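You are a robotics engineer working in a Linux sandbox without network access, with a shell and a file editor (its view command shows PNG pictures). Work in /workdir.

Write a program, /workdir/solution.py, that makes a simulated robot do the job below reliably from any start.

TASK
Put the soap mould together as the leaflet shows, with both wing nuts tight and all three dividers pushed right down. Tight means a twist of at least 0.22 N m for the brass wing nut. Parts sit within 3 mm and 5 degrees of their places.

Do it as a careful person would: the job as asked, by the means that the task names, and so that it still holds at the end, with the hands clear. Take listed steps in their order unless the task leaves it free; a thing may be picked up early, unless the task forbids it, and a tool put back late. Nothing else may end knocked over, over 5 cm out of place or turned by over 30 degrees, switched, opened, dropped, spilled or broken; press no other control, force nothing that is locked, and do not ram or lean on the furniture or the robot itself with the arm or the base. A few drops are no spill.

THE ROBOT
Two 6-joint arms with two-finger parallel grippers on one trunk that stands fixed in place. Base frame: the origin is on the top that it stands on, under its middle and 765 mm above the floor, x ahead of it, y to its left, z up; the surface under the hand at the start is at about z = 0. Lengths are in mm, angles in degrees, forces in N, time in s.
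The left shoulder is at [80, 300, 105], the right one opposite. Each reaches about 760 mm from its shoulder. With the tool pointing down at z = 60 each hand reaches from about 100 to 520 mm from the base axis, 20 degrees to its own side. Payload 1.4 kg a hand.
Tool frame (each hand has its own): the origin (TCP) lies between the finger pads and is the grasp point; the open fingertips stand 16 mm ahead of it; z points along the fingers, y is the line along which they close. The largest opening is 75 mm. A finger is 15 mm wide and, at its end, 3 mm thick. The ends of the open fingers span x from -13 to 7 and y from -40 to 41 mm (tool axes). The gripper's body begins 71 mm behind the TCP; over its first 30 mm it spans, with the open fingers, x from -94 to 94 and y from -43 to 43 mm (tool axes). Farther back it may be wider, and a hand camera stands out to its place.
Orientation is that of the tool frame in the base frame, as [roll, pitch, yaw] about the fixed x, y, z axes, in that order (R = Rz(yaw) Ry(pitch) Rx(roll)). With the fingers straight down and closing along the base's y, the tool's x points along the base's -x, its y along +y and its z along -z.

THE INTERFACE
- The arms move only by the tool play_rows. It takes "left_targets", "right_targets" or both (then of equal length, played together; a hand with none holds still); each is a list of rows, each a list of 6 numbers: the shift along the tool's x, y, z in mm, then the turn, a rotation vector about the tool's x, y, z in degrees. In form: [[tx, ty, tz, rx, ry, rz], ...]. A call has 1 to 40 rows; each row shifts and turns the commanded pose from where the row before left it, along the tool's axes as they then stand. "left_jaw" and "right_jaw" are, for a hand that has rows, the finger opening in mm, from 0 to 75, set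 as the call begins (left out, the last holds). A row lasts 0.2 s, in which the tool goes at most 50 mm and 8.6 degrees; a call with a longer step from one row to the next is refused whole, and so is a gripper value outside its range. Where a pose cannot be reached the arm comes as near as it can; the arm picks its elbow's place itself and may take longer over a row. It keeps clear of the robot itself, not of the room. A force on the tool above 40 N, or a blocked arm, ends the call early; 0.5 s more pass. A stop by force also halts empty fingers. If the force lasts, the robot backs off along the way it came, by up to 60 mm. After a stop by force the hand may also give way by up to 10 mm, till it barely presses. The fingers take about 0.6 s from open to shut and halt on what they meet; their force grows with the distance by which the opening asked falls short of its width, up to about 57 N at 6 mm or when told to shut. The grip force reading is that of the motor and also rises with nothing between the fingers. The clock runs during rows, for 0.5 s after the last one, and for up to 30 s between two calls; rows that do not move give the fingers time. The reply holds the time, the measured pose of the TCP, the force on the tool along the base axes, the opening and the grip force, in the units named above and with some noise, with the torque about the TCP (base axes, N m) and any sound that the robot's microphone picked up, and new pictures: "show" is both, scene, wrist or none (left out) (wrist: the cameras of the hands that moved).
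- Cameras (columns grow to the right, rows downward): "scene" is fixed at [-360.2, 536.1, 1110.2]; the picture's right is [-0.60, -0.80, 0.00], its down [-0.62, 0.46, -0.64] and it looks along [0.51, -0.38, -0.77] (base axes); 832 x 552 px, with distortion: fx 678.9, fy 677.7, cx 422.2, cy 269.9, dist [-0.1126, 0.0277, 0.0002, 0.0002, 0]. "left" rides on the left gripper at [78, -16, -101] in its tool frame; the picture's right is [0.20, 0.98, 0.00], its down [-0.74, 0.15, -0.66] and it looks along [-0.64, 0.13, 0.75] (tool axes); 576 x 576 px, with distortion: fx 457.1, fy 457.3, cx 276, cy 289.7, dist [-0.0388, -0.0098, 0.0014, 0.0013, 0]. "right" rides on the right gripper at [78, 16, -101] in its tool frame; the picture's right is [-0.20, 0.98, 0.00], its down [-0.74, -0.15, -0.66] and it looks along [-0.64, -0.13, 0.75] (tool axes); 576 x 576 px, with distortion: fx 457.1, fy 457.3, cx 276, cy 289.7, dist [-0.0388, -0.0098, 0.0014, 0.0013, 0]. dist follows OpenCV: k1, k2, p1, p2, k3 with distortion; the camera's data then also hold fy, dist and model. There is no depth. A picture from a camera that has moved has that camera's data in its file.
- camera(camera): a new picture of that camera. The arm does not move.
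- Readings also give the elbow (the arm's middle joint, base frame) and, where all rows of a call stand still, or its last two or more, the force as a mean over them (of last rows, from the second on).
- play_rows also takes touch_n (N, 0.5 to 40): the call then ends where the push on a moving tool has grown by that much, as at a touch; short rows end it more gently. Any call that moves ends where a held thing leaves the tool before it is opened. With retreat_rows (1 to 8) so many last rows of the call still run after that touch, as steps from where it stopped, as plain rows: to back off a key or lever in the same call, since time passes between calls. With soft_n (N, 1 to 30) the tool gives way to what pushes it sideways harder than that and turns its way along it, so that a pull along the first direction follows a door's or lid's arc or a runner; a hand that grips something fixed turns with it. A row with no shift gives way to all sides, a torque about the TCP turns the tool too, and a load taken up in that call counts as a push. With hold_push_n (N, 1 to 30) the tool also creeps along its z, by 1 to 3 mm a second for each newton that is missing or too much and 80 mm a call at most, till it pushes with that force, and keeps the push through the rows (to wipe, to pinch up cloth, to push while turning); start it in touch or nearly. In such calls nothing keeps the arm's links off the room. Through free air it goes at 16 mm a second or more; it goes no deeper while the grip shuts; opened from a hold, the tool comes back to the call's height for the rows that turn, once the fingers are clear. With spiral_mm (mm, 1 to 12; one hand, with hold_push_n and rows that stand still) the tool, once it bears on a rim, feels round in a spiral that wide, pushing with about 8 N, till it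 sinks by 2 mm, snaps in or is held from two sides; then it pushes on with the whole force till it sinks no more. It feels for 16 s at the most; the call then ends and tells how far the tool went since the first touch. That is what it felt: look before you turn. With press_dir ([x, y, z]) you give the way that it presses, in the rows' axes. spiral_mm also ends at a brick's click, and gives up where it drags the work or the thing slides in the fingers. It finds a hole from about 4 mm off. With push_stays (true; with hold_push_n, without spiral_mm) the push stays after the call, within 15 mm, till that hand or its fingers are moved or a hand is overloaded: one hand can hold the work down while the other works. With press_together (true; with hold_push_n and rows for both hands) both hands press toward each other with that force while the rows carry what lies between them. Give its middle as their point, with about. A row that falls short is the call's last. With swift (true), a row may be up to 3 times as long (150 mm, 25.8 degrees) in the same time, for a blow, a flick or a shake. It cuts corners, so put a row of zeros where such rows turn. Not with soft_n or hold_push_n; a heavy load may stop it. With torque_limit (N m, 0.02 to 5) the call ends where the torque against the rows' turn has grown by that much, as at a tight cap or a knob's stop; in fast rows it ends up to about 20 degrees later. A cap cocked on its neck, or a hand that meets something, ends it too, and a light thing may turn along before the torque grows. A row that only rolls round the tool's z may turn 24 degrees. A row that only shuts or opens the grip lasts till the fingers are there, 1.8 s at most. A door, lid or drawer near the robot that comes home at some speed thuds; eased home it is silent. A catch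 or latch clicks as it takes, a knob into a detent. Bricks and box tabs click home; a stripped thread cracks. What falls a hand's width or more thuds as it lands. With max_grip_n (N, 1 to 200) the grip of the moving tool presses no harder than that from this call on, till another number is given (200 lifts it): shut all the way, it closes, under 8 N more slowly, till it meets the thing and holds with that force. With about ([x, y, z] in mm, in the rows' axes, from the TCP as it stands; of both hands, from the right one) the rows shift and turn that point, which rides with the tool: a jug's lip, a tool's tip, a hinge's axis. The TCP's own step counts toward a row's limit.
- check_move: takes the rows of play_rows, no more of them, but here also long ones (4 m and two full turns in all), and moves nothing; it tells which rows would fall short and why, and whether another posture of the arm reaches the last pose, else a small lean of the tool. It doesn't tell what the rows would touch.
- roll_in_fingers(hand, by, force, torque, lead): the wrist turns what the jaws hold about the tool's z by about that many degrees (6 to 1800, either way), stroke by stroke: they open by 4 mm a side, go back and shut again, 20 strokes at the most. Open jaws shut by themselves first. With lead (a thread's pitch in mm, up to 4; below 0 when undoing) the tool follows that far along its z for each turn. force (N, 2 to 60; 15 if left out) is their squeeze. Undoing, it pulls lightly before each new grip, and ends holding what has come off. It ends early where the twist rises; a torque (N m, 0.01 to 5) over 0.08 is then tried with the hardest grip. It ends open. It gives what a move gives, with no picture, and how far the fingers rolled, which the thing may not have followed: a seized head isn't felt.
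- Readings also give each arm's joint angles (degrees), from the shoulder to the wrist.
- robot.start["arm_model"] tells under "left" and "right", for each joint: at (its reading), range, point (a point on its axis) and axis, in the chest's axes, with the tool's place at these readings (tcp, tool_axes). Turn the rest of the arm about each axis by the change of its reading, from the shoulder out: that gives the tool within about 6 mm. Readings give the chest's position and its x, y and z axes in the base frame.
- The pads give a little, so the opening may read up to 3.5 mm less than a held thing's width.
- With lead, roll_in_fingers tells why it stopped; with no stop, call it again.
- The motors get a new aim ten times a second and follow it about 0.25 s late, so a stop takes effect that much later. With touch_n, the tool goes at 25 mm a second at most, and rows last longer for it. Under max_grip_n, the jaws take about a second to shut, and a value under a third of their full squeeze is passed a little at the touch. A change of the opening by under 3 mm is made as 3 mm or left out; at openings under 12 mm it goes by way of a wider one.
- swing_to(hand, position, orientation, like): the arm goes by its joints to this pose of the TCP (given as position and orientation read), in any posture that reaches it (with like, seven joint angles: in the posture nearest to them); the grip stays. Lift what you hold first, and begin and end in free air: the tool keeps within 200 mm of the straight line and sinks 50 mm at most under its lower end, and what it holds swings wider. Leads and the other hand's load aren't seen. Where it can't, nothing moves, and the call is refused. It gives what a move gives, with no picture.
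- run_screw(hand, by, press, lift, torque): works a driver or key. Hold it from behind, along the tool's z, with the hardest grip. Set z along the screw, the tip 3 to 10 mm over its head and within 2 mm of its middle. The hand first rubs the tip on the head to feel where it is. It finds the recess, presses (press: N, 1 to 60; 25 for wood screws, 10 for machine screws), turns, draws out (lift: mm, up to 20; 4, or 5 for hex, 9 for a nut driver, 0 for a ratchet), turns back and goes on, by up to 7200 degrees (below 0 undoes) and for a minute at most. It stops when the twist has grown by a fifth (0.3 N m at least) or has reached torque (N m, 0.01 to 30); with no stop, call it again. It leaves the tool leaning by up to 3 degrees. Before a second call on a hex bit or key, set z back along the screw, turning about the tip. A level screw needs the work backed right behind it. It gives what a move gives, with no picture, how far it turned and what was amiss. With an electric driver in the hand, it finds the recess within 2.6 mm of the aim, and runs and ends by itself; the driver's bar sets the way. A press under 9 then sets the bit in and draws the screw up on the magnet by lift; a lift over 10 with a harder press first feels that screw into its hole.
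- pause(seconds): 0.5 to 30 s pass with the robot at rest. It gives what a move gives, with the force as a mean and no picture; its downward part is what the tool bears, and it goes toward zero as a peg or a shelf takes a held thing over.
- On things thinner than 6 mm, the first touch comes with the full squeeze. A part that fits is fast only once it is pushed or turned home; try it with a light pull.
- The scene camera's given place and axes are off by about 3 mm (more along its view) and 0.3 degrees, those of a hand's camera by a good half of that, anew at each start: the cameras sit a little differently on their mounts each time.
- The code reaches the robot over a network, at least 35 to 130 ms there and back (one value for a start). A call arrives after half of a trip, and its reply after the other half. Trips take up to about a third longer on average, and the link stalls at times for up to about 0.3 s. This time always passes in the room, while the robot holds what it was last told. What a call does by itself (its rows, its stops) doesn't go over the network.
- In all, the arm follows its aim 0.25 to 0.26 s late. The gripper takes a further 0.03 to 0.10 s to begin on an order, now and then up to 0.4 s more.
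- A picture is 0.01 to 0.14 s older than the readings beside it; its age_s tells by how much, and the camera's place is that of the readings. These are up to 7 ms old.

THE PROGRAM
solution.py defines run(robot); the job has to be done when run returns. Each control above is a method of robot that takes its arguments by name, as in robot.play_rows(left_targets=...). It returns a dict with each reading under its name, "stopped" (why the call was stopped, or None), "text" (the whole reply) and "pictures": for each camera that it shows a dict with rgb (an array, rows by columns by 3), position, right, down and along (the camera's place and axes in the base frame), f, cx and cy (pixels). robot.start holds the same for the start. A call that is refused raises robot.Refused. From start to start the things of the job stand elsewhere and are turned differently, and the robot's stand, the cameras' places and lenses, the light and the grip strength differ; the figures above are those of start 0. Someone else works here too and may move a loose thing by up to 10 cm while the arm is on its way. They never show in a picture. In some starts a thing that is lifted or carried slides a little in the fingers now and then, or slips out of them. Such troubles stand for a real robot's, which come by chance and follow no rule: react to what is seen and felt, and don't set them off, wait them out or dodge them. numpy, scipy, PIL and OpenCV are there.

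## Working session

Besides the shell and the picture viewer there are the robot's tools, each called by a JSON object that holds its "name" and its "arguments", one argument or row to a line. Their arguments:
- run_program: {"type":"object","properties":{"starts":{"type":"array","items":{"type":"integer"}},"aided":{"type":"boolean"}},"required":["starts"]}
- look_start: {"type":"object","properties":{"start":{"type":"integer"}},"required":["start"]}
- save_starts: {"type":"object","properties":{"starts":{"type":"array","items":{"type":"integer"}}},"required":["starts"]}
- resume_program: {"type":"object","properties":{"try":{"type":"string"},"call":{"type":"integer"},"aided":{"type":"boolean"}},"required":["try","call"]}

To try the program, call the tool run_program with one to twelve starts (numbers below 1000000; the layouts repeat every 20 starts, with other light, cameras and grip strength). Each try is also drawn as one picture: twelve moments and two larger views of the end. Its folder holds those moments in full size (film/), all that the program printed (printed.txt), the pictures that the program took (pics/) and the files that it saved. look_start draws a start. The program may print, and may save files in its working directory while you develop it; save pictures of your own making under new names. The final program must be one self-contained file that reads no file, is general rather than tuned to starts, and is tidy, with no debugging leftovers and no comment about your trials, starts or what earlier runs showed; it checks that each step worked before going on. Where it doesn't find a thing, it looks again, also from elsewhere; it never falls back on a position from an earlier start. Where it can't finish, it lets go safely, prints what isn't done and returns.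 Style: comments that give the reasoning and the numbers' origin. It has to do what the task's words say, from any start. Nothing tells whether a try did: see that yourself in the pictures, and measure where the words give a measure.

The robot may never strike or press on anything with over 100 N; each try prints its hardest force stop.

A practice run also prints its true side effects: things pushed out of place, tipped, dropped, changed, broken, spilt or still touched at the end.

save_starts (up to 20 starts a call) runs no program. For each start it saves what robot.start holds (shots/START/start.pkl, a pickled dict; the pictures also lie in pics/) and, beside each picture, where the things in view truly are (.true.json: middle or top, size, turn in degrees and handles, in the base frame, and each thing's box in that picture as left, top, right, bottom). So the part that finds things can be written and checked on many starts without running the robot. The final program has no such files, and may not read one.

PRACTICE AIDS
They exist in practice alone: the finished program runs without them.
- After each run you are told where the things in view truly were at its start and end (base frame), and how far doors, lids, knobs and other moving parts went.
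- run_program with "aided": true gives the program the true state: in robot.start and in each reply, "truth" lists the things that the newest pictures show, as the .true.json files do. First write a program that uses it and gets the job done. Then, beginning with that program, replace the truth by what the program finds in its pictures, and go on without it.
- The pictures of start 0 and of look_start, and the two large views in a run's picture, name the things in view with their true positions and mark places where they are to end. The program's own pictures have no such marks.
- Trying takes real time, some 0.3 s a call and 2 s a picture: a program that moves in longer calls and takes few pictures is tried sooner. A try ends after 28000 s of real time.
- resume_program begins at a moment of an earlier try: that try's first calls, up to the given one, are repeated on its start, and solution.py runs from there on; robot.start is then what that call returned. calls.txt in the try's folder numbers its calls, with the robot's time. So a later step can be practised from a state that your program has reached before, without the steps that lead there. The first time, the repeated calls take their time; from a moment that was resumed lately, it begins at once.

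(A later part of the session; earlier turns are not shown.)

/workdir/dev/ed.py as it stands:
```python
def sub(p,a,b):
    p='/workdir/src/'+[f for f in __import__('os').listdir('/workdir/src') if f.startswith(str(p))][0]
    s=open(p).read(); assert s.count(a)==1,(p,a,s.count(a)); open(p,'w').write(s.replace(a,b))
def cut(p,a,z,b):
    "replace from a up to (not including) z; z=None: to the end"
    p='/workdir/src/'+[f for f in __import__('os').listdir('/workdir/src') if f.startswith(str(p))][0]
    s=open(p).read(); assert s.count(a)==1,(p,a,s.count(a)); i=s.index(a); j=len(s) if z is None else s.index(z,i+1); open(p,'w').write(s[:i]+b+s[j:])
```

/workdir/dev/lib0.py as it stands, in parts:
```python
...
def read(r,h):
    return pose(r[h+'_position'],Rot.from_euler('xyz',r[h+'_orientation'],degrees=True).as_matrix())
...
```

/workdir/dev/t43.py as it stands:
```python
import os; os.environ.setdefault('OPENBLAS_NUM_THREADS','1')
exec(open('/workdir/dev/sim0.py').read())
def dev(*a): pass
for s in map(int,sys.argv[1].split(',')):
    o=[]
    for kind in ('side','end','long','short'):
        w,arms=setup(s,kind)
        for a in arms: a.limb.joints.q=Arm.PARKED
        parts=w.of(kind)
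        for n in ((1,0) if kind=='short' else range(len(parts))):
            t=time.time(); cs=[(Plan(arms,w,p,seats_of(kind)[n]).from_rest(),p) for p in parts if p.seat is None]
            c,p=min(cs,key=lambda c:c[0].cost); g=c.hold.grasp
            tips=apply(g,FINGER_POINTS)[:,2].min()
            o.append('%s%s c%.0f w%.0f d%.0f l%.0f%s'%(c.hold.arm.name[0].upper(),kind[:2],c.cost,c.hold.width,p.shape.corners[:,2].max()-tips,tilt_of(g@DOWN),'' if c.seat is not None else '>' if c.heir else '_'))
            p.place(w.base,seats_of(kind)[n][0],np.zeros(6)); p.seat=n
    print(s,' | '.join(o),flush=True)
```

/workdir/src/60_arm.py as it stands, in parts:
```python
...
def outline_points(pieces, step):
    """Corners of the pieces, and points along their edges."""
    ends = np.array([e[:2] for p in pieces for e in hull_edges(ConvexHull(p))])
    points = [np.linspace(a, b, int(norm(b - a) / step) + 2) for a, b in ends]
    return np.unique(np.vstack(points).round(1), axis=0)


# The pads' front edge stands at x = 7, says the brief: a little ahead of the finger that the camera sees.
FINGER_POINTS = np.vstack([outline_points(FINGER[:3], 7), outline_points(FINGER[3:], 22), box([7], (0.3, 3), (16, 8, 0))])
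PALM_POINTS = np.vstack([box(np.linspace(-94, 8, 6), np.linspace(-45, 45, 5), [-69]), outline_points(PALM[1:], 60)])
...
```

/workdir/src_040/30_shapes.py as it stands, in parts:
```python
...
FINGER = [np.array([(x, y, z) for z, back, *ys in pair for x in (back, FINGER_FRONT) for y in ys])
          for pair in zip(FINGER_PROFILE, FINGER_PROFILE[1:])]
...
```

```bash
cd /workdir && python3 - <<'EOF'
exec(open('dev/ed.py').read())
sub(60,'outline_points(FINGER[3:], 22)','outline_points(FINGER[3:], 14)')
EOF
python3 dev/t43.py 0,1,2,3,6,7,8,9,10,11 > /tmp/a & python3 dev/t43.py 4,5,12,13,14,15,16,17,18,19 > /tmp/b; wait; cat /tmp/a /tmp/b | sort -n
```

```text
0 Lsi c0 w12 d39 l5 | Lsi c0 w12 d38 l0 | Ren c2 w30 d22 l5 | Ren c4 w30 d23 l25 | Llo c0 w4 d41 l5 | Rsh c4 w4 d25 l20 | Rsh c2 w4 d24 l15
1 Lsi c0 w12 d39 l5 | Lsi c0 w12 d38 l0 | Ren c2 w30 d22 l5 | Ren c10 w30 d23 l35 | Llo c0 w4 d41 l5 | Rsh c6 w4 d26 l30 | Rsh c3 w4 d25 l20
2 Lsi c0 w12 d38 l0 | Lsi c0 w12 d38 l0 | Ren c2 w30 d22 l5 | Ren c9 w30 d23 l35 | Llo c0 w4 d41 l5 | Rsh c6 w4 d26 l30 | Rsh c4 w4 d25 l20
3 Lsi c0 w12 d38 l0 | Lsi c0 w12 d38 l0 | Ren c2 w30 d22 l5 | Ren c4 w30 d22 l20 | Llo c0 w4 d41 l5 | Rsh c5 w4 d25 l20 | Rsh c4 w4 d24 l10
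4 Lsi c0 w12 d39 l5 | Lsi c0 w12 d38 l0 | Ren c2 w30 d22 l5 | Ren c5 w30 d23 l25 | Llo c0 w4 d41 l5 | Rsh c5 w4 d25 l25 | Rsh c4 w4 d24 l10
5 Lsi c0 w12 d39 l10 | Lsi c0 w12 d38 l0 | Ren c2 w30 d22 l5 | Ren c4 w30 d23 l25 | Llo c0 w4 d41 l10 | Rsh c4 w4 d24 l10 | Rsh c3 w4 d24 l15
6 Lsi c0 w12 d38 l0 | Lsi c0 w12 d38 l5 | Ren c2 w30 d22 l5 | Ren c16 w12 d29 l5_ | Llo c0 w4 d40 l0 | Rsh c6 w4 d26 l30 | Rsh c5 w4 d24 l10
7 Lsi c0 w12 d38 l0 | Lsi c0 w12 d38 l0 | Ren c2 w30 d22 l5 | Ren c14 w30 d21 l0_ | Llo c0 w4 d41 l5 | Rsh c7 w4 d26 l35 | Rsh c3 w4 d24 l10
8 Lsi c0 w12 d38 l0 | Lsi c0 w12 d38 l0 | Ren c2 w30 d22 l5 | Ren c5 w30 d23 l30 | Llo c0 w4 d41 l5 | Rsh c5 w4 d25 l25 | Rsh c3 w4 d24 l15
9 Lsi c0 w12 d38 l0 | Lsi c0 w12 d38 l0 | Ren c2 w30 d22 l5 | Ren c15 w30 d21 l0_ | Llo c0 w4 d40 l0 | Rsh c37 w4 d21 l40> | Rsh c7 w4 d24 l15
10 Lsi c0 w12 d38 l0 | Lsi c0 w12 d38 l0 | Ren c2 w30 d22 l5 | Ren c14 w30 d21 l0_ | Llo c0 w4 d41 l5 | Rsh c6 w4 d26 l30 | Rsh c4 w4 d25 l20
11 Lsi c0 w12 d38 l0 | Lsi c0 w12 d38 l0 | Ren c2 w30 d22 l5 | Ren c14 w30 d21 l0_ | Llo c0 w4 d41 l5 | Rsh c13 w4 d26 l40 | Rsh c5 w4 d24 l10
12 Lsi c0 w12 d38 l0 | Lsi c0 w12 d38 l0 | Ren c2 w30 d22 l5 | Ren c14 w30 d21 l0_ | Llo c0 w4 d41 l5 | Rsh c6 w4 d26 l30 | Rsh c7 w4 d25 l20
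13 Lsi c0 w12 d38 l0 | Lsi c0 w12 d38 l0 | Ren c2 w30 d22 l5 | Ren c15 w30 d22 l5_ | Llo c0 w4 d40 l0 | Rsh c35 w4 d21 l40> | Rsh c8 w4 d24 l15
14 Lsi c0 w12 d38 l0 | Lsi c0 w12 d38 l0 | Ren c2 w30 d22 l5 | Ren c14 w30 d21 l0_ | Llo c0 w4 d40 l0 | Lsh cinf w4 d13 l40 | Rsh c6 w4 d26 l30
15 Lsi c0 w12 d38 l0 | Lsi c0 w12 d38 l0 | Ren c2 w30 d22 l5 | Ren c14 w30 d21 l0_ | Llo c0 w4 d40 l0 | Rsh c48 w4 d23 l0> | Rsh c6 w4 d26 l30
16 Lsi c0 w12 d38 l0 | Lsi c0 w12 d38 l0 | Ren c2 w30 d22 l5 | Ren c15 w30 d22 l5_ | Llo c0 w4 d40 l0 | Rsh c9 w4 d26 l35 | Rsh c4 w4 d24 l10
17 Lsi c0 w12 d39 l5 | Lsi c0 w12 d38 l0 | Ren c2 w30 d22 l5 | Ren c4 w30 d23 l25 | Llo c0 w4 d41 l5 | Rsh c4 w4 d25 l20 | Rsh c2 w4 d24 l15
18 Lsi c0 w12 d38 l0 | Lsi c0 w12 d38 l0 | Ren c2 w30 d22 l5 | Ren c14 w30 d21 l0_ | Llo c0 w4 d41 l5 | Rsh c15 w4 d26 l40 | Rsh c6 w4 d24 l10
19 Lsi c0 w12 d38 l0 | Lsi c0 w12 d38 l0 | Ren c2 w30 d22 l5 | Ren c14 w30 d21 l0_ | Llo c0 w4 d40 l0 | Rsh c12 w4 d26 l40 | Rsh c5 w4 d24 l10
```

```bash
cd /workdir && sed -n 40,101p src/10_geometry.py; cat src/20_kinematics.py; sed -n 110,230p src/30_shapes.py
```

```text
def inverse(T):
    out = np.array(T)
    out[..., :3, :3] = np.swapaxes(T[..., :3, :3], -1, -2)
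    out[..., :3, 3:] = -out[..., :3, :3] @ T[..., :3, 3:]
    return out


def apply(T, points):
    """Points (n x 3) carried by a pose, or by each pose of a stack."""
    return points @ np.swapaxes(T[..., :3, :3], -1, -2) + T[..., None, :3, 3]


def to_pose(vector):
    """The pose for a shift and a rotation vector, as in a row of play_rows."""
    v = np.asarray(vector, float)
    T = shift(v[..., 0], v[..., 1], v[..., 2])
    R = Rotation.from_rotvec(v[..., 3:].reshape(-1, 3) * RAD).as_matrix()
    T[..., :3, :3] = R.reshape(v.shape[:-1] + (3, 3))
    return T


def to_vector(T):
    r = Rotation.from_matrix(T[..., :3, :3].reshape(-1, 3, 3)).as_rotvec() / RAD
    return np.concatenate([T[..., :3, 3], r.reshape(T.shape[:-2] + (3,))], -1)


def between(A, B, fractions):
    """Poses on the straight way from A to B."""
    return A @ to_pose(np.multiply.outer(fractions, to_vector(inverse(A) @ B)))


def apart(A, B):
    """Distance and angle between two poses."""
    v = to_vector(inverse(A) @ B)
    return norm(v[..., :3], axis=-1), norm(v[..., 3:], axis=-1)


def adjoint(T):
    """Turns a small motion in the axes of T into the same motion in the outer axes."""
    R = T[:3, :3]
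    A = np.zeros((6, 6))
    A[:3, :3] = A[3:, 3:] = R
    A[:3, 3:] = np.cross(T[:3, 3], R.T).T * RAD
    return A


def unit(v):
    return v / np.maximum(norm(v, axis=-1, keepdims=True), 1e-9)


def grid(*axes):
    """All combinations of the given values, one array for each argument."""
    return [a.ravel() for a in np.meshgrid(*axes, indexing="ij")]


def yaw_of(T):
    return np.degrees(np.arctan2(T[..., 1, 0], T[..., 0, 0]))


def tilt_of(T):
    return np.degrees(np.arccos(np.clip(T[..., 2, 2], -1, 1)))


# ----------------------------------------------------------------------------
# Kinematics. Link lengths and ranges are those of robot.start["arm_model"],
# squared up so that joints 2 to 4 are parallel and axes 5 and 6 meet, which
# gives the joint angles in closed form. side is +1 (left) or -1 (right).
# ----------------------------------------------------------------------------

LOWER = np.array([-148.0, -88, 2, -88, 2, -118])
UPPER = np.array([173.0, 118, 175, 88, 178, 118])
SHOULDER = (20.0, 0.0, 105.0)
UPPER_ARM = 264.0
FOREARM = (-60.2, 0.0, 245.2)
WRIST = 74.5
HAND = shift(44.1, 0, 166)
DOWN = turn(Y, 180)             # fingers straight down, closing along y


def foot(side):
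    return shift(60, 300 * side, 0)


def chain(side, q):
    """The frames behind each of the six joints, and last the tool's."""
    q = np.moveaxis(np.asarray(q, float), -1, 0)
    steps = [foot(side) @ turn(Z, -side * q[0]),
             shift(*SHOULDER) @ turn(Y, q[1]),
             shift(z=UPPER_ARM) @ turn(Y, q[2]),
             shift(*FOREARM) @ turn(Y, q[3]),
             shift(z=WRIST) @ turn(X, -side * (q[4] - 90)),
             turn(Z, -side * q[5]),
             HAND]
    return list(itertools.accumulate(steps, np.matmul))


def joint_motions(side, frames):
    """6 x 6: how the hand moves, in the outer axes, for a degree of each joint."""
    axes = ((Z, -side), (Y, 1), (Y, 1), (Y, 1), (X, -side), (Z, -side))
    return np.array([sign * adjoint(F)[:, 3 + k] for F, (k, sign) in zip(frames, axes)]).T


def solve_joints(side, T):
    """Joint angles (elbow up) for tool poses; NaN where the arm is too short."""
    W = inverse(foot(side)) @ T @ inverse(HAND)
    heading = np.degrees(np.arctan2(W[..., 1, 3], W[..., 0, 3]))
    W = inverse(shift(*SHOULDER)) @ turn(Z, -heading) @ W
    pitch = np.degrees(np.arctan2(W[..., 0, 2], W[..., 2, 2])) % 360
    sway = np.degrees(np.arcsin(np.clip(-W[..., 1, 2], -1, 1)))
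    roll = np.degrees(np.arctan2(W[..., 1, 0], W[..., 1, 1]))
    x = W[..., 0, 3] - WRIST * np.sin(pitch * RAD)
    z = W[..., 2, 3] - WRIST * np.cos(pitch * RAD)
    a, b = UPPER_ARM, norm(FOREARM)
    cosine = (x * x + z * z - a * a - b * b) / (2 * a * b)
    bend = np.arccos(np.where(np.abs(cosine) < 1, cosine, np.nan))
    q2 = np.degrees(np.arctan2(x, z) - np.arctan2(b * np.sin(bend), a + b * np.cos(bend)))
    q3 = np.degrees(bend - np.arctan2(FOREARM[0], FOREARM[2]))
    return np.stack([-side * heading, q2, q3, pitch - q2 - q3, 90 - side * sway, -side * roll], -1)


def joint_margin(q):
    """Degrees left to the nearest end of a joint's range (negative: out of reach)."""
    return np.nan_to_num(np.minimum(q - LOWER, UPPER - q).min(-1), nan=-180.0)


    def facing(self, eye):
        """The edge points that can show from there; round surfaces show only their outline."""
        front = np.einsum("nfk,nk->nf", self.normals, eye - self.points) > 0
        return np.flatnonzero(np.where(self.rounded, front[:, 0] != front[:, 1], front.any(1)))


UP = (0.0, 0.0, 1.0)
BASE_TOP, GROOVE_FLOOR, GROOVE_Y = 20.0, 16.0, 51.2
STUD_X, STUD_TOP = 122.3, 92.0
NOTCH_X, SLOT_X = 99.2, 31.1
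WALL_TOP = 76.0                 # of the sides and ends, once in the mould
BOARD_TOP = 8.0
WING_TIP = (22.7, 15.7)         # radius and height of a wing's outermost point
NUT_BITES, PITCH = 7.3, 1.25    # a nut slides down the stud to that far over the lug; the thread is M8
NUT_LYING = 117.0               # the tilt at which a nut rests on its boss and both wings


def base_shape():
    """It is 280 x 170, but its rounded edges show 0.4 mm further in."""
    length, width = 139.6, 84.6
    groove, upper = both(6.35, GROOVE_Y), (GROOVE_FLOOR, BASE_TOP)
    pieces = [box(both(length), both(width), (0.5, GROOVE_FLOOR)), box(both(length), both(groove[0]), upper)]
    for s in (-1, 1):
        pieces += [box(both(length), (s * groove[1], s * width), upper), rod(s * STUD_X, 0, 3.9, (BASE_TOP, STUD_TOP - 1))]
        pieces += [box((t * 120.9, t * length), (s * groove[0], s * groove[1]), upper) for t in (-1, 1)]
    return Shape(pieces)


def end_shape():
    """The lug lies toward -y, the two ribs toward +y."""
    lug = box(both(14.75), (-37, -6), (44, 56))
    ribs = [box((s * 2.45, s * 7.45), (6, 10), (0, 54)) for s in (-1, 1)]
    plate = comb(150, 12, 56, both(GROOVE_Y), 12.8, (0, 29))
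    return Shape(plate + [lug] + ribs, [(circle(0, NOTCH_X - STUD_X, 56, 4.7, 12), UP)])


def nut_shape():
    """z is the thread's axis and the wings lie along x."""
    wing = ((7.9, 4), (19.5, 8.5), WING_TIP, (20, 22.5), (12, 21.8), (7.9, 13))
    wings = [np.array([(s * r, y, z) for r, z in wing for y in both(2.25)]) for s in (-1, 1)]
    bore = [(circle(0, 0, 11, 4.3, 12), UP), (circle(0, 0, 0, 4.3, 12), (0, 0, -1))]
    return Shape([rod(0, 0, 8.8, (0, 11))] + wings, bore, step=1.5, colour="brass")


def board_shape(racks):
    """A felt board with racks, each two rails: (x, y, length, gap)."""
    rails = [box(both(length / 2, x), (y + s * gap / 2, y + s * (gap / 2 + 6.2)), (BOARD_TOP, 23))
             for x, y, length, gap in racks for s in (-1, 1)]
    felt = np.array([(132.2 * x, 102.2 * y, BOARD_TOP) for x, y in ((1, 1), (-1, 1), (-1, -1), (1, -1), (1, 1))])
    shape = Shape([box(both(140), both(110), (0, BOARD_TOP))] + rails, [(felt, UP)])
    shape.colours[(np.abs(shape.skin) < felt[0] + 0.01).all(1)] = COLOURS.index("felt")
    return shape


def leaflet_shape():
    """A panel that leans back; it is cut into strips so that a map of heights shows the slope."""
    zs = np.linspace(0, 265, 12)
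    return Shape([np.array([(x, y, z) for z in pair for x in both(210) for y in both(2, 94 - 0.575 * z)])
                  for pair in zip(zs, zs[1:])], step=8.0, colour="white")


# Where the parts stand on their boards.
LEFT_RACKS = {"side": [(0, 0), (0, 70)], "long": [(0, -70)]}
RIGHT_RACKS = {"end": [(40, 75), (40, 5)], "short": [(-60, -78), (65, -78)]}

SHAPES = {
    "base": base_shape(),
    "side": Shape(comb(240, 12, 60, both(NOTCH_X), 13, (32, 60))),
    "end": end_shape(),
    "long": Shape(comb(185, 4, 68, both(SLOT_X), 4.7, (34, 68)), colour="white"),
    "short": Shape(comb(88.5, 4, 68, [0], 4.8, (0, 34)), colour="blue"),
    "nut": nut_shape(),
    "left board": board_shape([(x, y, 140, 12.3) for x, y in LEFT_RACKS["side"]]
                              + [(x, y, 120, 4.3) for x, y in LEFT_RACKS["long"]]),
    "right board": board_shape([(x + d, y, 15.6, 12.7) for x, y in RIGHT_RACKS["end"] for d in both(28.2)]
                               + [(x, y, 70, 4.5) for x, y in RIGHT_RACKS["short"]]),
    "leaflet": leaflet_shape(),
}

# The tilts about its length at which a part can come to rest: standing, lying, and leaning on something.
# The other things only stand.
RESTS = {"side": [(0, 180), (90,), (45, 70, 110, 135)],
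         "end": [(0, 180), (55, -90), (-50, 90, -130)],
         "long": [(0,), (90,), (30, 60, 120, 150)],
         "short": [(0,), (90,), (30, 60, 120, 150)],
         "nut": [(0, 180), (65, 90, NUT_LYING)]}

# The robot's own outline. A finger (that on +y, its pad at y = 0) has at each
# z its back x, the y of its inner face and the y of its outer face.
FINGER_FRONT = 4.4
FINGER_TIP = 17.0
FINGER_PROFILE = ((FINGER_TIP, -6, 0.3, 1.8), (15, -9, 0.3, 3.5), (1, -21.4, 0.4, 6.2), (-9, -30.6, 1.1, 8),
                  (-19, -39.7, 1.7, 12), (-34, -53.6, 2.7, 18.4), (-50, -70, 3, 24), (-71, -94, 3, 29))
FINGER = [np.array([(x, y, z) for z, back, *ys in pair for x in (back, FINGER_FRONT) for y in ys])
          for pair in zip(FINGER_PROFILE, FINGER_PROFILE[1:])]
PALM = [box((-94, 8), both(45), (-92, -66)), rod(-44, 0, 31, (-200, -92), 8)]
MAST = [rod(0, 0, 45, (0, 100), 12), np.vstack([circle(0, 0, 75, 26), circle(-162, 0, 545, 26)]),
        box((-190, -65), both(55), (540, 715))]
FOOT_PLATES = [box(both(36, 60), both(104, 300 * side), (0, 20)) for side in (-1, 1)]


def hand_pieces(opening):
    return [(p + (0, opening / 2, 0)) * (1, s, 1) for p in FINGER for s in (-1, 1)] + PALM


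def camera_pieces(side):
    """The camera's case behind its lens, and the bracket that carries it."""
    return [box((65, 105), both(22, -16 * side), (-132, -88)), box((-15, 70), both(18), (-135, -112))]


def arm_balls(frames):
    """Centres and radii of balls that cover the arm from its foot to the wrist, whose motor stands out."""
    def point(link, *xyz):
        return apply(frames[link], np.array([xyz], float))[..., 0, :]

    links = ((point(0, 0, 0, 0), point(1, 0, 0, 0), 3, 48), (point(1, 0, 0, 0), point(2, 0, 0, 0), 8, 42),
             (point(2, FOREARM[0], 0, 0), point(3, 0, 0, 0), 8, 38), (point(3, 0, 0, 0), point(4, 0, 0, 0), 2, 45),
             (point(3, -66, 0, 70), point(4, 0, 0, 0), 1, 46))
    centres = [a + (b - a) * t for a, b, count, _ in links for t in np.linspace(0, 1, count)]
    return np.stack(centres, -2), np.array([r for _, _, count, r in links for _ in range(count)], float)
```

```bash
cd /workdir && cat src/40_vision.py
```

```text
# ----------------------------------------------------------------------------
# Pictures
# ----------------------------------------------------------------------------

BINS = 12                       # edge directions told apart, 15 degrees each


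def camera_pose(picture):
    T = shift(*picture["position"])
    axes = np.array([picture[k] for k in ("right", "down", "along")]).T
    T[:3, :3] = Rotation.from_matrix(axes).as_matrix()
    return T


def bin_of(tangents):
    """The direction bin of the normal to these directions in a picture."""
    return np.rint(np.arctan2(tangents[..., 0], -tangents[..., 1]) * BINS / np.pi).astype(int) % BINS


class Lens:
    """A camera without its distortion, and what the robot hides from it."""

    def __init__(self, picture, scale=1.0):
        self.size = np.rint(np.array(picture["rgb"].shape[1::-1]) * scale).astype(int)
        self.focal = np.array([picture["f"], picture.get("fy", picture["f"])]) * scale
        self.centre = (np.array([picture["cx"], picture["cy"]]) + 0.5) * scale - 0.5
        self.blocked = np.full(self.size[::-1], np.inf, np.float32)

    def project(self, points):
        return points[..., :2] / np.maximum(points[..., 2:], 1.0) * self.focal + self.centre

    def cells(self, pixels):
        u, v = np.moveaxis(np.clip(pixels + 0.5, 0, self.size - 1).astype(int), -1, 0)
        return v, u

    def block(self, pieces, balls=()):
        """Marks what lies behind these pieces and balls (camera axes) as hidden, and the rim too."""
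        shapes = [(p[:, 2].mean(), cv2.convexHull(self.project(p).clip(-3000, 3000).astype(np.int32)))
                  for p in pieces if p[:, 2].max() > 15 and p[:, 2].min() > -25]
        for centre, radius in balls:
            if centre[2] > radius + 20:
                ring = circle(*centre, radius * norm(centre) / centre[2], 12)
                shapes.append((centre[2], self.project(ring).clip(-3000, 3000).astype(np.int32)))
        self.blocked[:] = np.inf
        for depth, outline in sorted(shapes, key=lambda s: -s[0]):
            cv2.fillConvexPoly(self.blocked, outline, max(float(depth) - 25, 0.0))
        self.blocked[[0, -1]] = self.blocked[:, [0, -1]] = 0
        self.blocked = cv2.erode(self.blocked, np.ones((9, 9), np.uint8))

    def shows(self, pixels, depths):
        return (depths > 20) & (depths < self.blocked[self.cells(pixels)])


class View(Lens):
    """A picture with its edges, arranged to give the nearest one of any direction at once."""

    def __init__(self, picture, camera, scale=1.0):
        super().__init__(picture, scale)
        self.picture, self.camera = picture, camera
        K = np.array([[picture["f"], 0, picture["cx"]], [0, picture.get("fy", picture["f"]), picture["cy"]], [0, 0, 1]])
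        rgb = cv2.undistort(np.ascontiguousarray(picture["rgb"]), K, np.array(picture.get("dist", np.zeros(5)), float))
        self.rgb = cv2.resize(rgb, tuple(map(int, self.size)), interpolation=cv2.INTER_AREA)
        self.smooth = cv2.GaussianBlur(self.rgb.astype(np.float32), (0, 0), 0.8)
        self.colours = None
        self.find_edges()

    def find_edges(self):
        gx, gy = (cv2.Sobel(self.smooth, cv2.CV_32F, i, 1 - i) / 8 for i in (1, 0))
        xx, xy, yy = ((a * b).sum(2) for a, b in ((gx, gx), (gx, gy), (gy, gy)))
        angle = 0.5 * np.arctan2(cv2.GaussianBlur(2 * xy, (0, 0), 1.2), cv2.GaussianBlur(xx - yy, (0, 0), 1.2))
        c, s = np.cos(angle), np.sin(angle)
        slope = np.sqrt(np.maximum(xx * c * c + 2 * xy * c * s + yy * s * s, 0))
        v, u = np.indices(slope.shape, np.float32)
        before, after = (cv2.remap(slope, u + k * c, v + k * s, cv2.INTER_LINEAR) for k in (-1, 1))
        # The flattest quarter of the picture tells how grainy this camera is.
        floor = max(2.0, 2.5 * np.percentile(slope, 25))
        ridge = (slope > floor) & (slope >= before) & (slope > after)
        peak, before, after = slope[ridge], before[ridge], after[ridge]
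        fine = 0.5 * (after - before) / (2 * peak - before - after)
        # Entry 0 stands for "no edge at all".
        self.edges = np.vstack([[-1e4, -1e4], np.c_[u[ridge] + fine * c[ridge], v[ridge] + fine * s[ridge]]]).astype(np.float32)
        self.strength = np.r_[0, peak ** 2 / (peak ** 2 + (2 * floor) ** 2)].astype(np.float32)
        rows, columns = np.nonzero(ridge)
        self.nearest = np.zeros((BINS,) + slope.shape, np.int32)
        for k in range(BINS):
            chosen = np.flatnonzero(np.abs(np.sin(angle[ridge] - k * np.pi / BINS)) < np.sin(15 * RAD))
            if len(chosen):
                free = np.ones(slope.shape, np.uint8)
                free[rows[chosen], columns[chosen]] = 0
                labels = cv2.distanceTransformWithLabels(free, cv2.DIST_L2, 3, labelType=cv2.DIST_LABEL_PIXEL)[1]
                self.nearest[k] = chosen[labels - 1] + 1

    def match(self, pixels, bins):
        """For each pixel the way to the nearest edge of its direction, and that edge's strength."""
        found = self.nearest[(bins,) + self.cells(pixels)]
        return self.edges[found] - pixels, self.strength[found]

    def classes(self):
        """For each of COLOURS a map: above 0 where the picture has that colour, else -0.5."""
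        if self.colours is None:
            # Ratios don't depend on shade; their ranges leave room for a camera's colour cast.
            r, g, b = np.moveaxis(np.log(self.smooth + 4), -1, 0)
            red, yellow = r - g, g - b
            found = np.array([(red > 0.1) & (yellow > 0.15),
                              (red < 0.15) & (red > -0.3) & (yellow > -0.02) & (yellow < 0.4) & (g < np.log(165)),
                              (red < -0.12) & (yellow < 0.02),
                              (np.abs(red) < 0.16) & (np.abs(yellow) < 0.16) & (g > np.log(120)),
                              (yellow > 0.45) & (yellow > red + 0.33)])
            # The table is wood too, so that colour proves little.
            self.colours = np.where(found, np.float32([0.1, 0.5, 0.5, 0.5, 0.5])[:, None, None], np.float32(-0.5))
        return self.colours

    def colour_match(self, points, colours):
        """How well points (camera axes) have their materials' colours; 0 where they are hidden."""
        pixels = self.project(points)
        return self.shows(pixels, points[..., 2]) * self.classes()[(colours,) + self.cells(pixels)]


# ----------------------------------------------------------------------------
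# The estimate. The arms' readings are off by degrees and the fits are tight to
# half a millimetre, so everything is measured from pictures: one Kalman filter
# holds small corrections to a tree of frames (arms, cameras, things), and each
# picture corrects all of them by the edges that it shows.
# ----------------------------------------------------------------------------

class Estimate:
    SIZE = 176

    def __init__(self):
        self.mean = np.zeros(self.SIZE)
        self.spread = np.zeros((self.SIZE, self.SIZE))      # the covariance
        self.used = 0

    def allot(self, count):
        self.used += count
        return slice(self.used - count, self.used)

    def forget(self, slots, keep=0.0):
        self.mean[slots] *= keep
        self.spread[slots] *= keep
        self.spread[:, slots] *= keep


def sigmas(across, up, tilt, yaw):
    return np.array([across, across, up, tilt, tilt, yaw], float)


class Frame:
    """A pose: that of the parent frame, then a given one, then an estimated correction."""

    def __init__(self, estimate, parent=None, local=None, sigma=(0,) * 6):
        self.estimate, self.slots = estimate, estimate.allot(6)
        self.place(parent, shift() if local is None else local, sigma)

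    def place(self, parent, local, sigma, pivot=None):
        self.parent, self.local = parent, local
        self.estimate.forget(self.slots)
        self.loosen(sigma, pivot)

    def loosen(self, sigma, pivot=None):
        """Adds doubt, given about a frame in the parent (else in the parent's axes, about this origin)."""
        A = adjoint(inverse(self.local) @ (shift(*self.local[:3, 3]) if pivot is None else pivot)) * sigma
        self.estimate.spread[self.slots, self.slots] += A @ A.T

    def relative(self):
        return self.local @ to_pose(self.estimate.mean[self.slots])

    def pose(self):
        return self.parent.pose() @ self.relative() if self.parent else self.relative()

    def motion(self):
        """6 x SIZE: how this frame moves, in the outer axes, with each entry of the estimate."""
        M = self.parent.motion() if self.parent else np.zeros((6, Estimate.SIZE))
        M[:, self.slots] += adjoint(self.pose())
        return M

    def rides_on(self, other):
        return self is other or (self.parent is not None and self.parent.rides_on(other))


class Joints(Frame):
    """An arm's hand, from its joint readings plus each joint's offset, scale error and sag."""

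    def __init__(self, estimate, side):
        self.estimate, self.side, self.q = estimate, side, None
        self.parent = Frame(estimate, sigma=sigmas(3, 3, 0.5, 0.5))
        self.slots = estimate.allot(18)
        # The brief gives 2 to 6 degrees at the hand; fixed offsets make most of that.
        estimate.spread[self.slots, self.slots] = np.diag([2.2 ** 2] * 6 + [0.8 ** 2] * 12)

    @staticmethod
    def terms(q):
        """6 x 18 for each posture: what each entry of the estimate adds to each joint."""
        T = np.zeros(q.shape + (18,))
        six = np.arange(6)
        T[..., six, six] = 1
        T[..., six, six + 6] = (q - (30, 10, 90, 80, 90, 0)) / 90
        # Each link's weight bends the joints before it, by the sine of its lean.
        leans = np.sin((np.cumsum(q[..., 1:4], -1) - (0, 14, 0)) * RAD)
        T[..., [1, 1, 2, 1, 2, 3], six + 12] = leans[..., [0, 1, 1, 2, 2, 2]]
        return T

    def true(self, q):
        return q + self.terms(q) @ self.estimate.mean[self.slots]

    def relative(self):
        return chain(self.side, self.true(self.q))[-1]

    def motion(self):
        M = self.parent.motion()
        turns = joint_motions(self.side, chain(self.side, self.true(self.q)))
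        M[:, self.slots] += adjoint(self.parent.pose()) @ turns @ self.terms(self.q)
        return M


class Body(Frame):
    def __init__(self, estimate, kind, shape=None):
        super().__init__(estimate)
        self.kind, self.shape = kind, shape or SHAPES[kind]
        self.known = False      # whether its pose is known well enough to look for its edges
        self.suspect = False    # whether a picture showed its place plainly, and it wasn't there
        self.seat = None        # the number of the place in the mould where it stands
        self.home = False       # whether it is also pressed or screwed right down there
        self.fast = False       # whether a thread or another part holds it on the base

    def middle(self):
        return apply(self.pose(), self.shape.middle[None])[0]

    def doubt(self):
        """In mm: how well its place is known if all else were known exactly."""
        spread, own = self.estimate.spread, np.zeros(Estimate.SIZE, bool)
        own[self.slots] = True
        link = spread[own][:, ~own]
        left = spread[own][:, own] - link @ np.linalg.solve(spread[~own][:, ~own] + 1e-6 * np.eye((~own).sum()), link.T)
        return np.sqrt(np.diag(left)[:3].max().clip(0))


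class Screen:
    """Bodies as things that hide others from a camera."""

    def __init__(self, camera, bodies):
        poses = [inverse(camera) @ b.pose() for b in bodies]
        self.items = [(b.shape, inverse(T), apply(T, b.shape.middle[None])[0]) for b, T in zip(bodies, poses)]

    def visible(self, points):
        """The numbers of those points (camera axes) that no body hides."""
        keep, rays = np.arange(len(points)), unit(points)
        for shape, back, middle in self.items:
            near = np.flatnonzero(middle @ middle - (rays[keep] @ middle) ** 2 < shape.radius ** 2)
            if len(near):
                keep = np.delete(keep, near[shape.hides(back[:3, 3], apply(back, points[keep[near]]))])
        return keep


def skin_in_sight(camera, bodies, screens):
    """The bodies' surface points that no screen hides (camera axes), and their colours."""
    points = np.vstack([apply(inverse(camera) @ b.pose(), b.shape.skin) for b in bodies])
    keep = Screen(camera, screens).visible(points)
    return points[keep], np.concatenate([b.shape.colours for b in bodies])[keep]


class Contour:
    """The edge points of some bodies that a camera should see, about 4 pixels apart."""

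    def __init__(self, lens, camera, bodies, screens, anywhere=False):
        parts = [(np.zeros((0, 3)), np.zeros((0, 2)), np.zeros(0, int), np.zeros(0, int))]
        for number, body in enumerate(bodies):
            shape, T = body.shape, inverse(camera) @ body.pose()
            i = shape.facing(inverse(T)[:3, 3])
            points = apply(T, shape.points[i])
            pixels = lens.project(points)
            tangents = lens.project(apply(T, shape.points[i] + shape.tangents[i])) - pixels
            stride = np.rint(4 / np.maximum(norm(tangents, axis=1) * shape.spacing[i], 0.1)).clip(1)
            keep = (anywhere | lens.shows(pixels, points[:, 2])) & (i % stride == 0)
            parts.append((points[keep], unit(tangents[keep]), shape.edge[i[keep]], np.full(keep.sum(), number)))
        parts = [np.concatenate(p) for p in zip(*parts)]
        keep = Screen(camera, screens).visible(parts[0])
        self.points, tangents, edges, self.owner = (p[keep] for p in parts)
        self.pixels, self.depths = lens.project(self.points), self.points[:, 2]
        self.normals, self.bins = tangents[:, ::-1] * (-1, 1), bin_of(tangents)
        # Points on one edge share their errors, so a long edge counts less than its length.
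        _, edges, counts = np.unique(edges * len(bodies) + self.owner, return_inverse=True, return_counts=True)
        self.weights = (counts[edges] + 4.0) ** -0.5

    def rates(self, lens, camera, bodies):
        """n x 2 x SIZE: how the points' pixels move with each entry of the estimate."""
        x, y, z = self.points.T
        o = np.zeros_like(z)
        along = np.array([[1 / z, o, -x / z ** 2], [o, 1 / z, -y / z ** 2]]).transpose(2, 0, 1) * lens.focal[:, None]
        rates = np.concatenate([along, np.cross(self.points[:, None], along) * RAD], 2)
        out = np.zeros((len(z), 2, Estimate.SIZE))
        into_camera, own = adjoint(inverse(camera.pose())), camera.motion()
        for number in np.unique(self.owner):
            mine = self.owner == number
            out[mine] = rates[mine] @ (into_camera @ (bodies[number].motion() - own))
        return out


SHARP = 1.2         # pixels: how far a right model's edges lie from the picture's
CHANCE = 0.25       # how well a wrong pose matches on average, on this grainy table


def agreement(gaps, strength, width=SHARP):
    return strength * np.exp(-0.5 * (gaps ** 2).sum(-1) / width ** 2)


class Fit:
    """Fits the estimate to one picture. It works in z, the change counted in standard deviations."""

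    def __init__(self, estimate, view, bodies, screens, spread=None):
        self.estimate, self.view, self.bodies, self.screens = estimate, view, list(bodies), screens
        values, vectors = np.linalg.eigh(estimate.spread if spread is None else spread)
        self.root = (vectors * np.sqrt(values.clip(0)))[:, values > 1e-9]
        self.prior, self.z = estimate.mean.copy(), np.zeros(self.root.shape[1])
        self.random = np.random.default_rng(0)
        self.move(0)

    def move(self, step):
        self.z = self.z + step
        self.estimate.mean = self.prior + self.root @ self.z
        self.contour = c = Contour(self.view, self.view.camera.pose(), self.bodies, self.screens)
        self.rates = c.rates(self.view, self.view.camera, self.bodies) @ self.root

    def equations(self, chosen, step, width=SHARP):
        """The normal equations for a further step, from the prior and the chosen points."""
        c, rates = self.contour, self.rates[chosen]
        gaps, strength = self.view.match(c.pixels[chosen] + rates @ step, c.bins[chosen])
        weights = c.weights[chosen] * strength / width ** 2 / (1 + 0.5 * (gaps ** 2).sum(1) / width ** 2) ** 2
        across = np.einsum("nik,ni->nk", rates, c.normals[chosen])
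        return (np.eye(len(step)) + across.T @ (across * weights[:, None]),
                across.T @ (weights * (gaps * c.normals[chosen]).sum(1)) - self.z - step)

    def polish(self, widths=(2.0, 1.5, SHARP, SHARP, SHARP)):
        step = np.zeros_like(self.z)
        for width in widths:
            step = step + np.linalg.solve(*self.equations(slice(None), step, width))
        self.move(step)

    def search(self, group, count=3000):
        """Finds the best fit for a group of bodies, among those that the other bodies allow.

        Parallel edges give many false local fits, so it draws many guesses,
        lets the best ones settle, and then does the same round the winner.
        """
        c = self.contour
        mine = np.isin(c.owner, [self.bodies.index(b) for b in group if b in self.bodies])
        if mine.sum() < 8:
            return
        H, g = self.equations(~mine, np.zeros_like(self.z))
        centre, root = np.linalg.solve(H, g), np.linalg.inv(np.linalg.cholesky(H)).T
        i = self.random.permutation(np.flatnonzero(mine))[:320]
        weights = c.weights[i] * mine.sum() / len(i)
        rates = self.rates[i] @ root
        # Only the few directions that move these edges are searched; sizes are in pixels.
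        across = np.einsum("nik,ni->nk", rates, c.normals[i])
        squares, ways = np.linalg.eigh(across.T @ across / len(i))
        sizes = np.sqrt(squares[::-1].clip(0))
        if sizes[0] < 0.5:
            return
        ways = ways[:, ::-1][:, :min(12, (sizes > 0.15).sum())]
        rates = (rates @ ways).astype(np.float32)
        across = np.einsum("nik,ni->nk", rates, c.normals[i])
        # Guesses are counted from the present fit, which lies at `now` in the prior.
        now = -ways.T @ np.linalg.solve(root, centre)

        def evaluate(guesses, width):
            pixels = c.pixels[i].astype(np.float32) + np.tensordot((guesses - now).astype(np.float32), rates, (1, 2))
            gaps, strength = self.view.match(pixels, c.bins[i])
            shown = self.view.shows(pixels, c.depths[i]) * weights
            scores = (shown * (agreement(gaps, strength, width) - CHANCE)).sum(1) - 0.5 * (guesses ** 2).sum(1)
            return scores, gaps, shown * strength

        def settle(guesses, widths):
            for width in widths:
                _, gaps, w = evaluate(guesses, width)
                w = w / width ** 2 / (1 + 0.5 * (gaps ** 2).sum(-1) / width ** 2) ** 2
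                H = (w[:, None] * across.T) @ across + np.eye(len(now))
                g = (w * (gaps * c.normals[i]).sum(-1)) @ across - guesses
                guesses = guesses + np.linalg.solve(H, g[..., None])[..., 0]
            return guesses[np.argsort(-evaluate(guesses, 1.5)[0])]

        best = now[None]
        for reach in (1.3, 0.4, 0.15):
            width = np.clip(0.25 * reach * sizes[0], 1.5, 4.0)
            draws = int(np.clip(40 * reach * sizes[0] ** 1.5, 60, count))
            around = best[self.random.integers(len(best), size=draws)] * (reach < 1)
            # Some guesses differ in a few directions only: that is how a fit slides along its edges.
            varied = self.random.random((draws, len(now))) < (1 if reach > 1 else 0.4)
            guesses = around + np.where(varied, reach, 0.02) * self.random.standard_normal(varied.shape)
            guesses = guesses[np.argsort(-evaluate(guesses, width)[0])[:max(24, draws // 25)]]
            best = settle(np.vstack([best, guesses]), (width, width, 0.7 * width + 0.45, 2.0, 1.5, 1.5))[:6]
        self.move(root @ ways @ (best[0] - now))

    def verdict(self):
        """For each body: the weight of its edges in view, and the share that the picture bears out."""
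        c = self.contour
        found = agreement(*self.view.match(c.pixels, c.bins), 1.5)
        shown, met = (np.bincount(c.owner, w, len(self.bodies)) for w in (c.weights, c.weights * found))
        return {b: (s, m / max(s, 1e-9)) for b, s, m in zip(self.bodies, shown, met)}

    def spread(self):
        """The doubt that is left after this fit."""
        H, _ = self.equations(slice(None), np.zeros_like(self.z))
        return self.root @ np.linalg.solve(H, self.root.T)

    def commit(self):
        self.estimate.spread = self.spread()

    def undo(self):
        self.estimate.mean = self.prior
```

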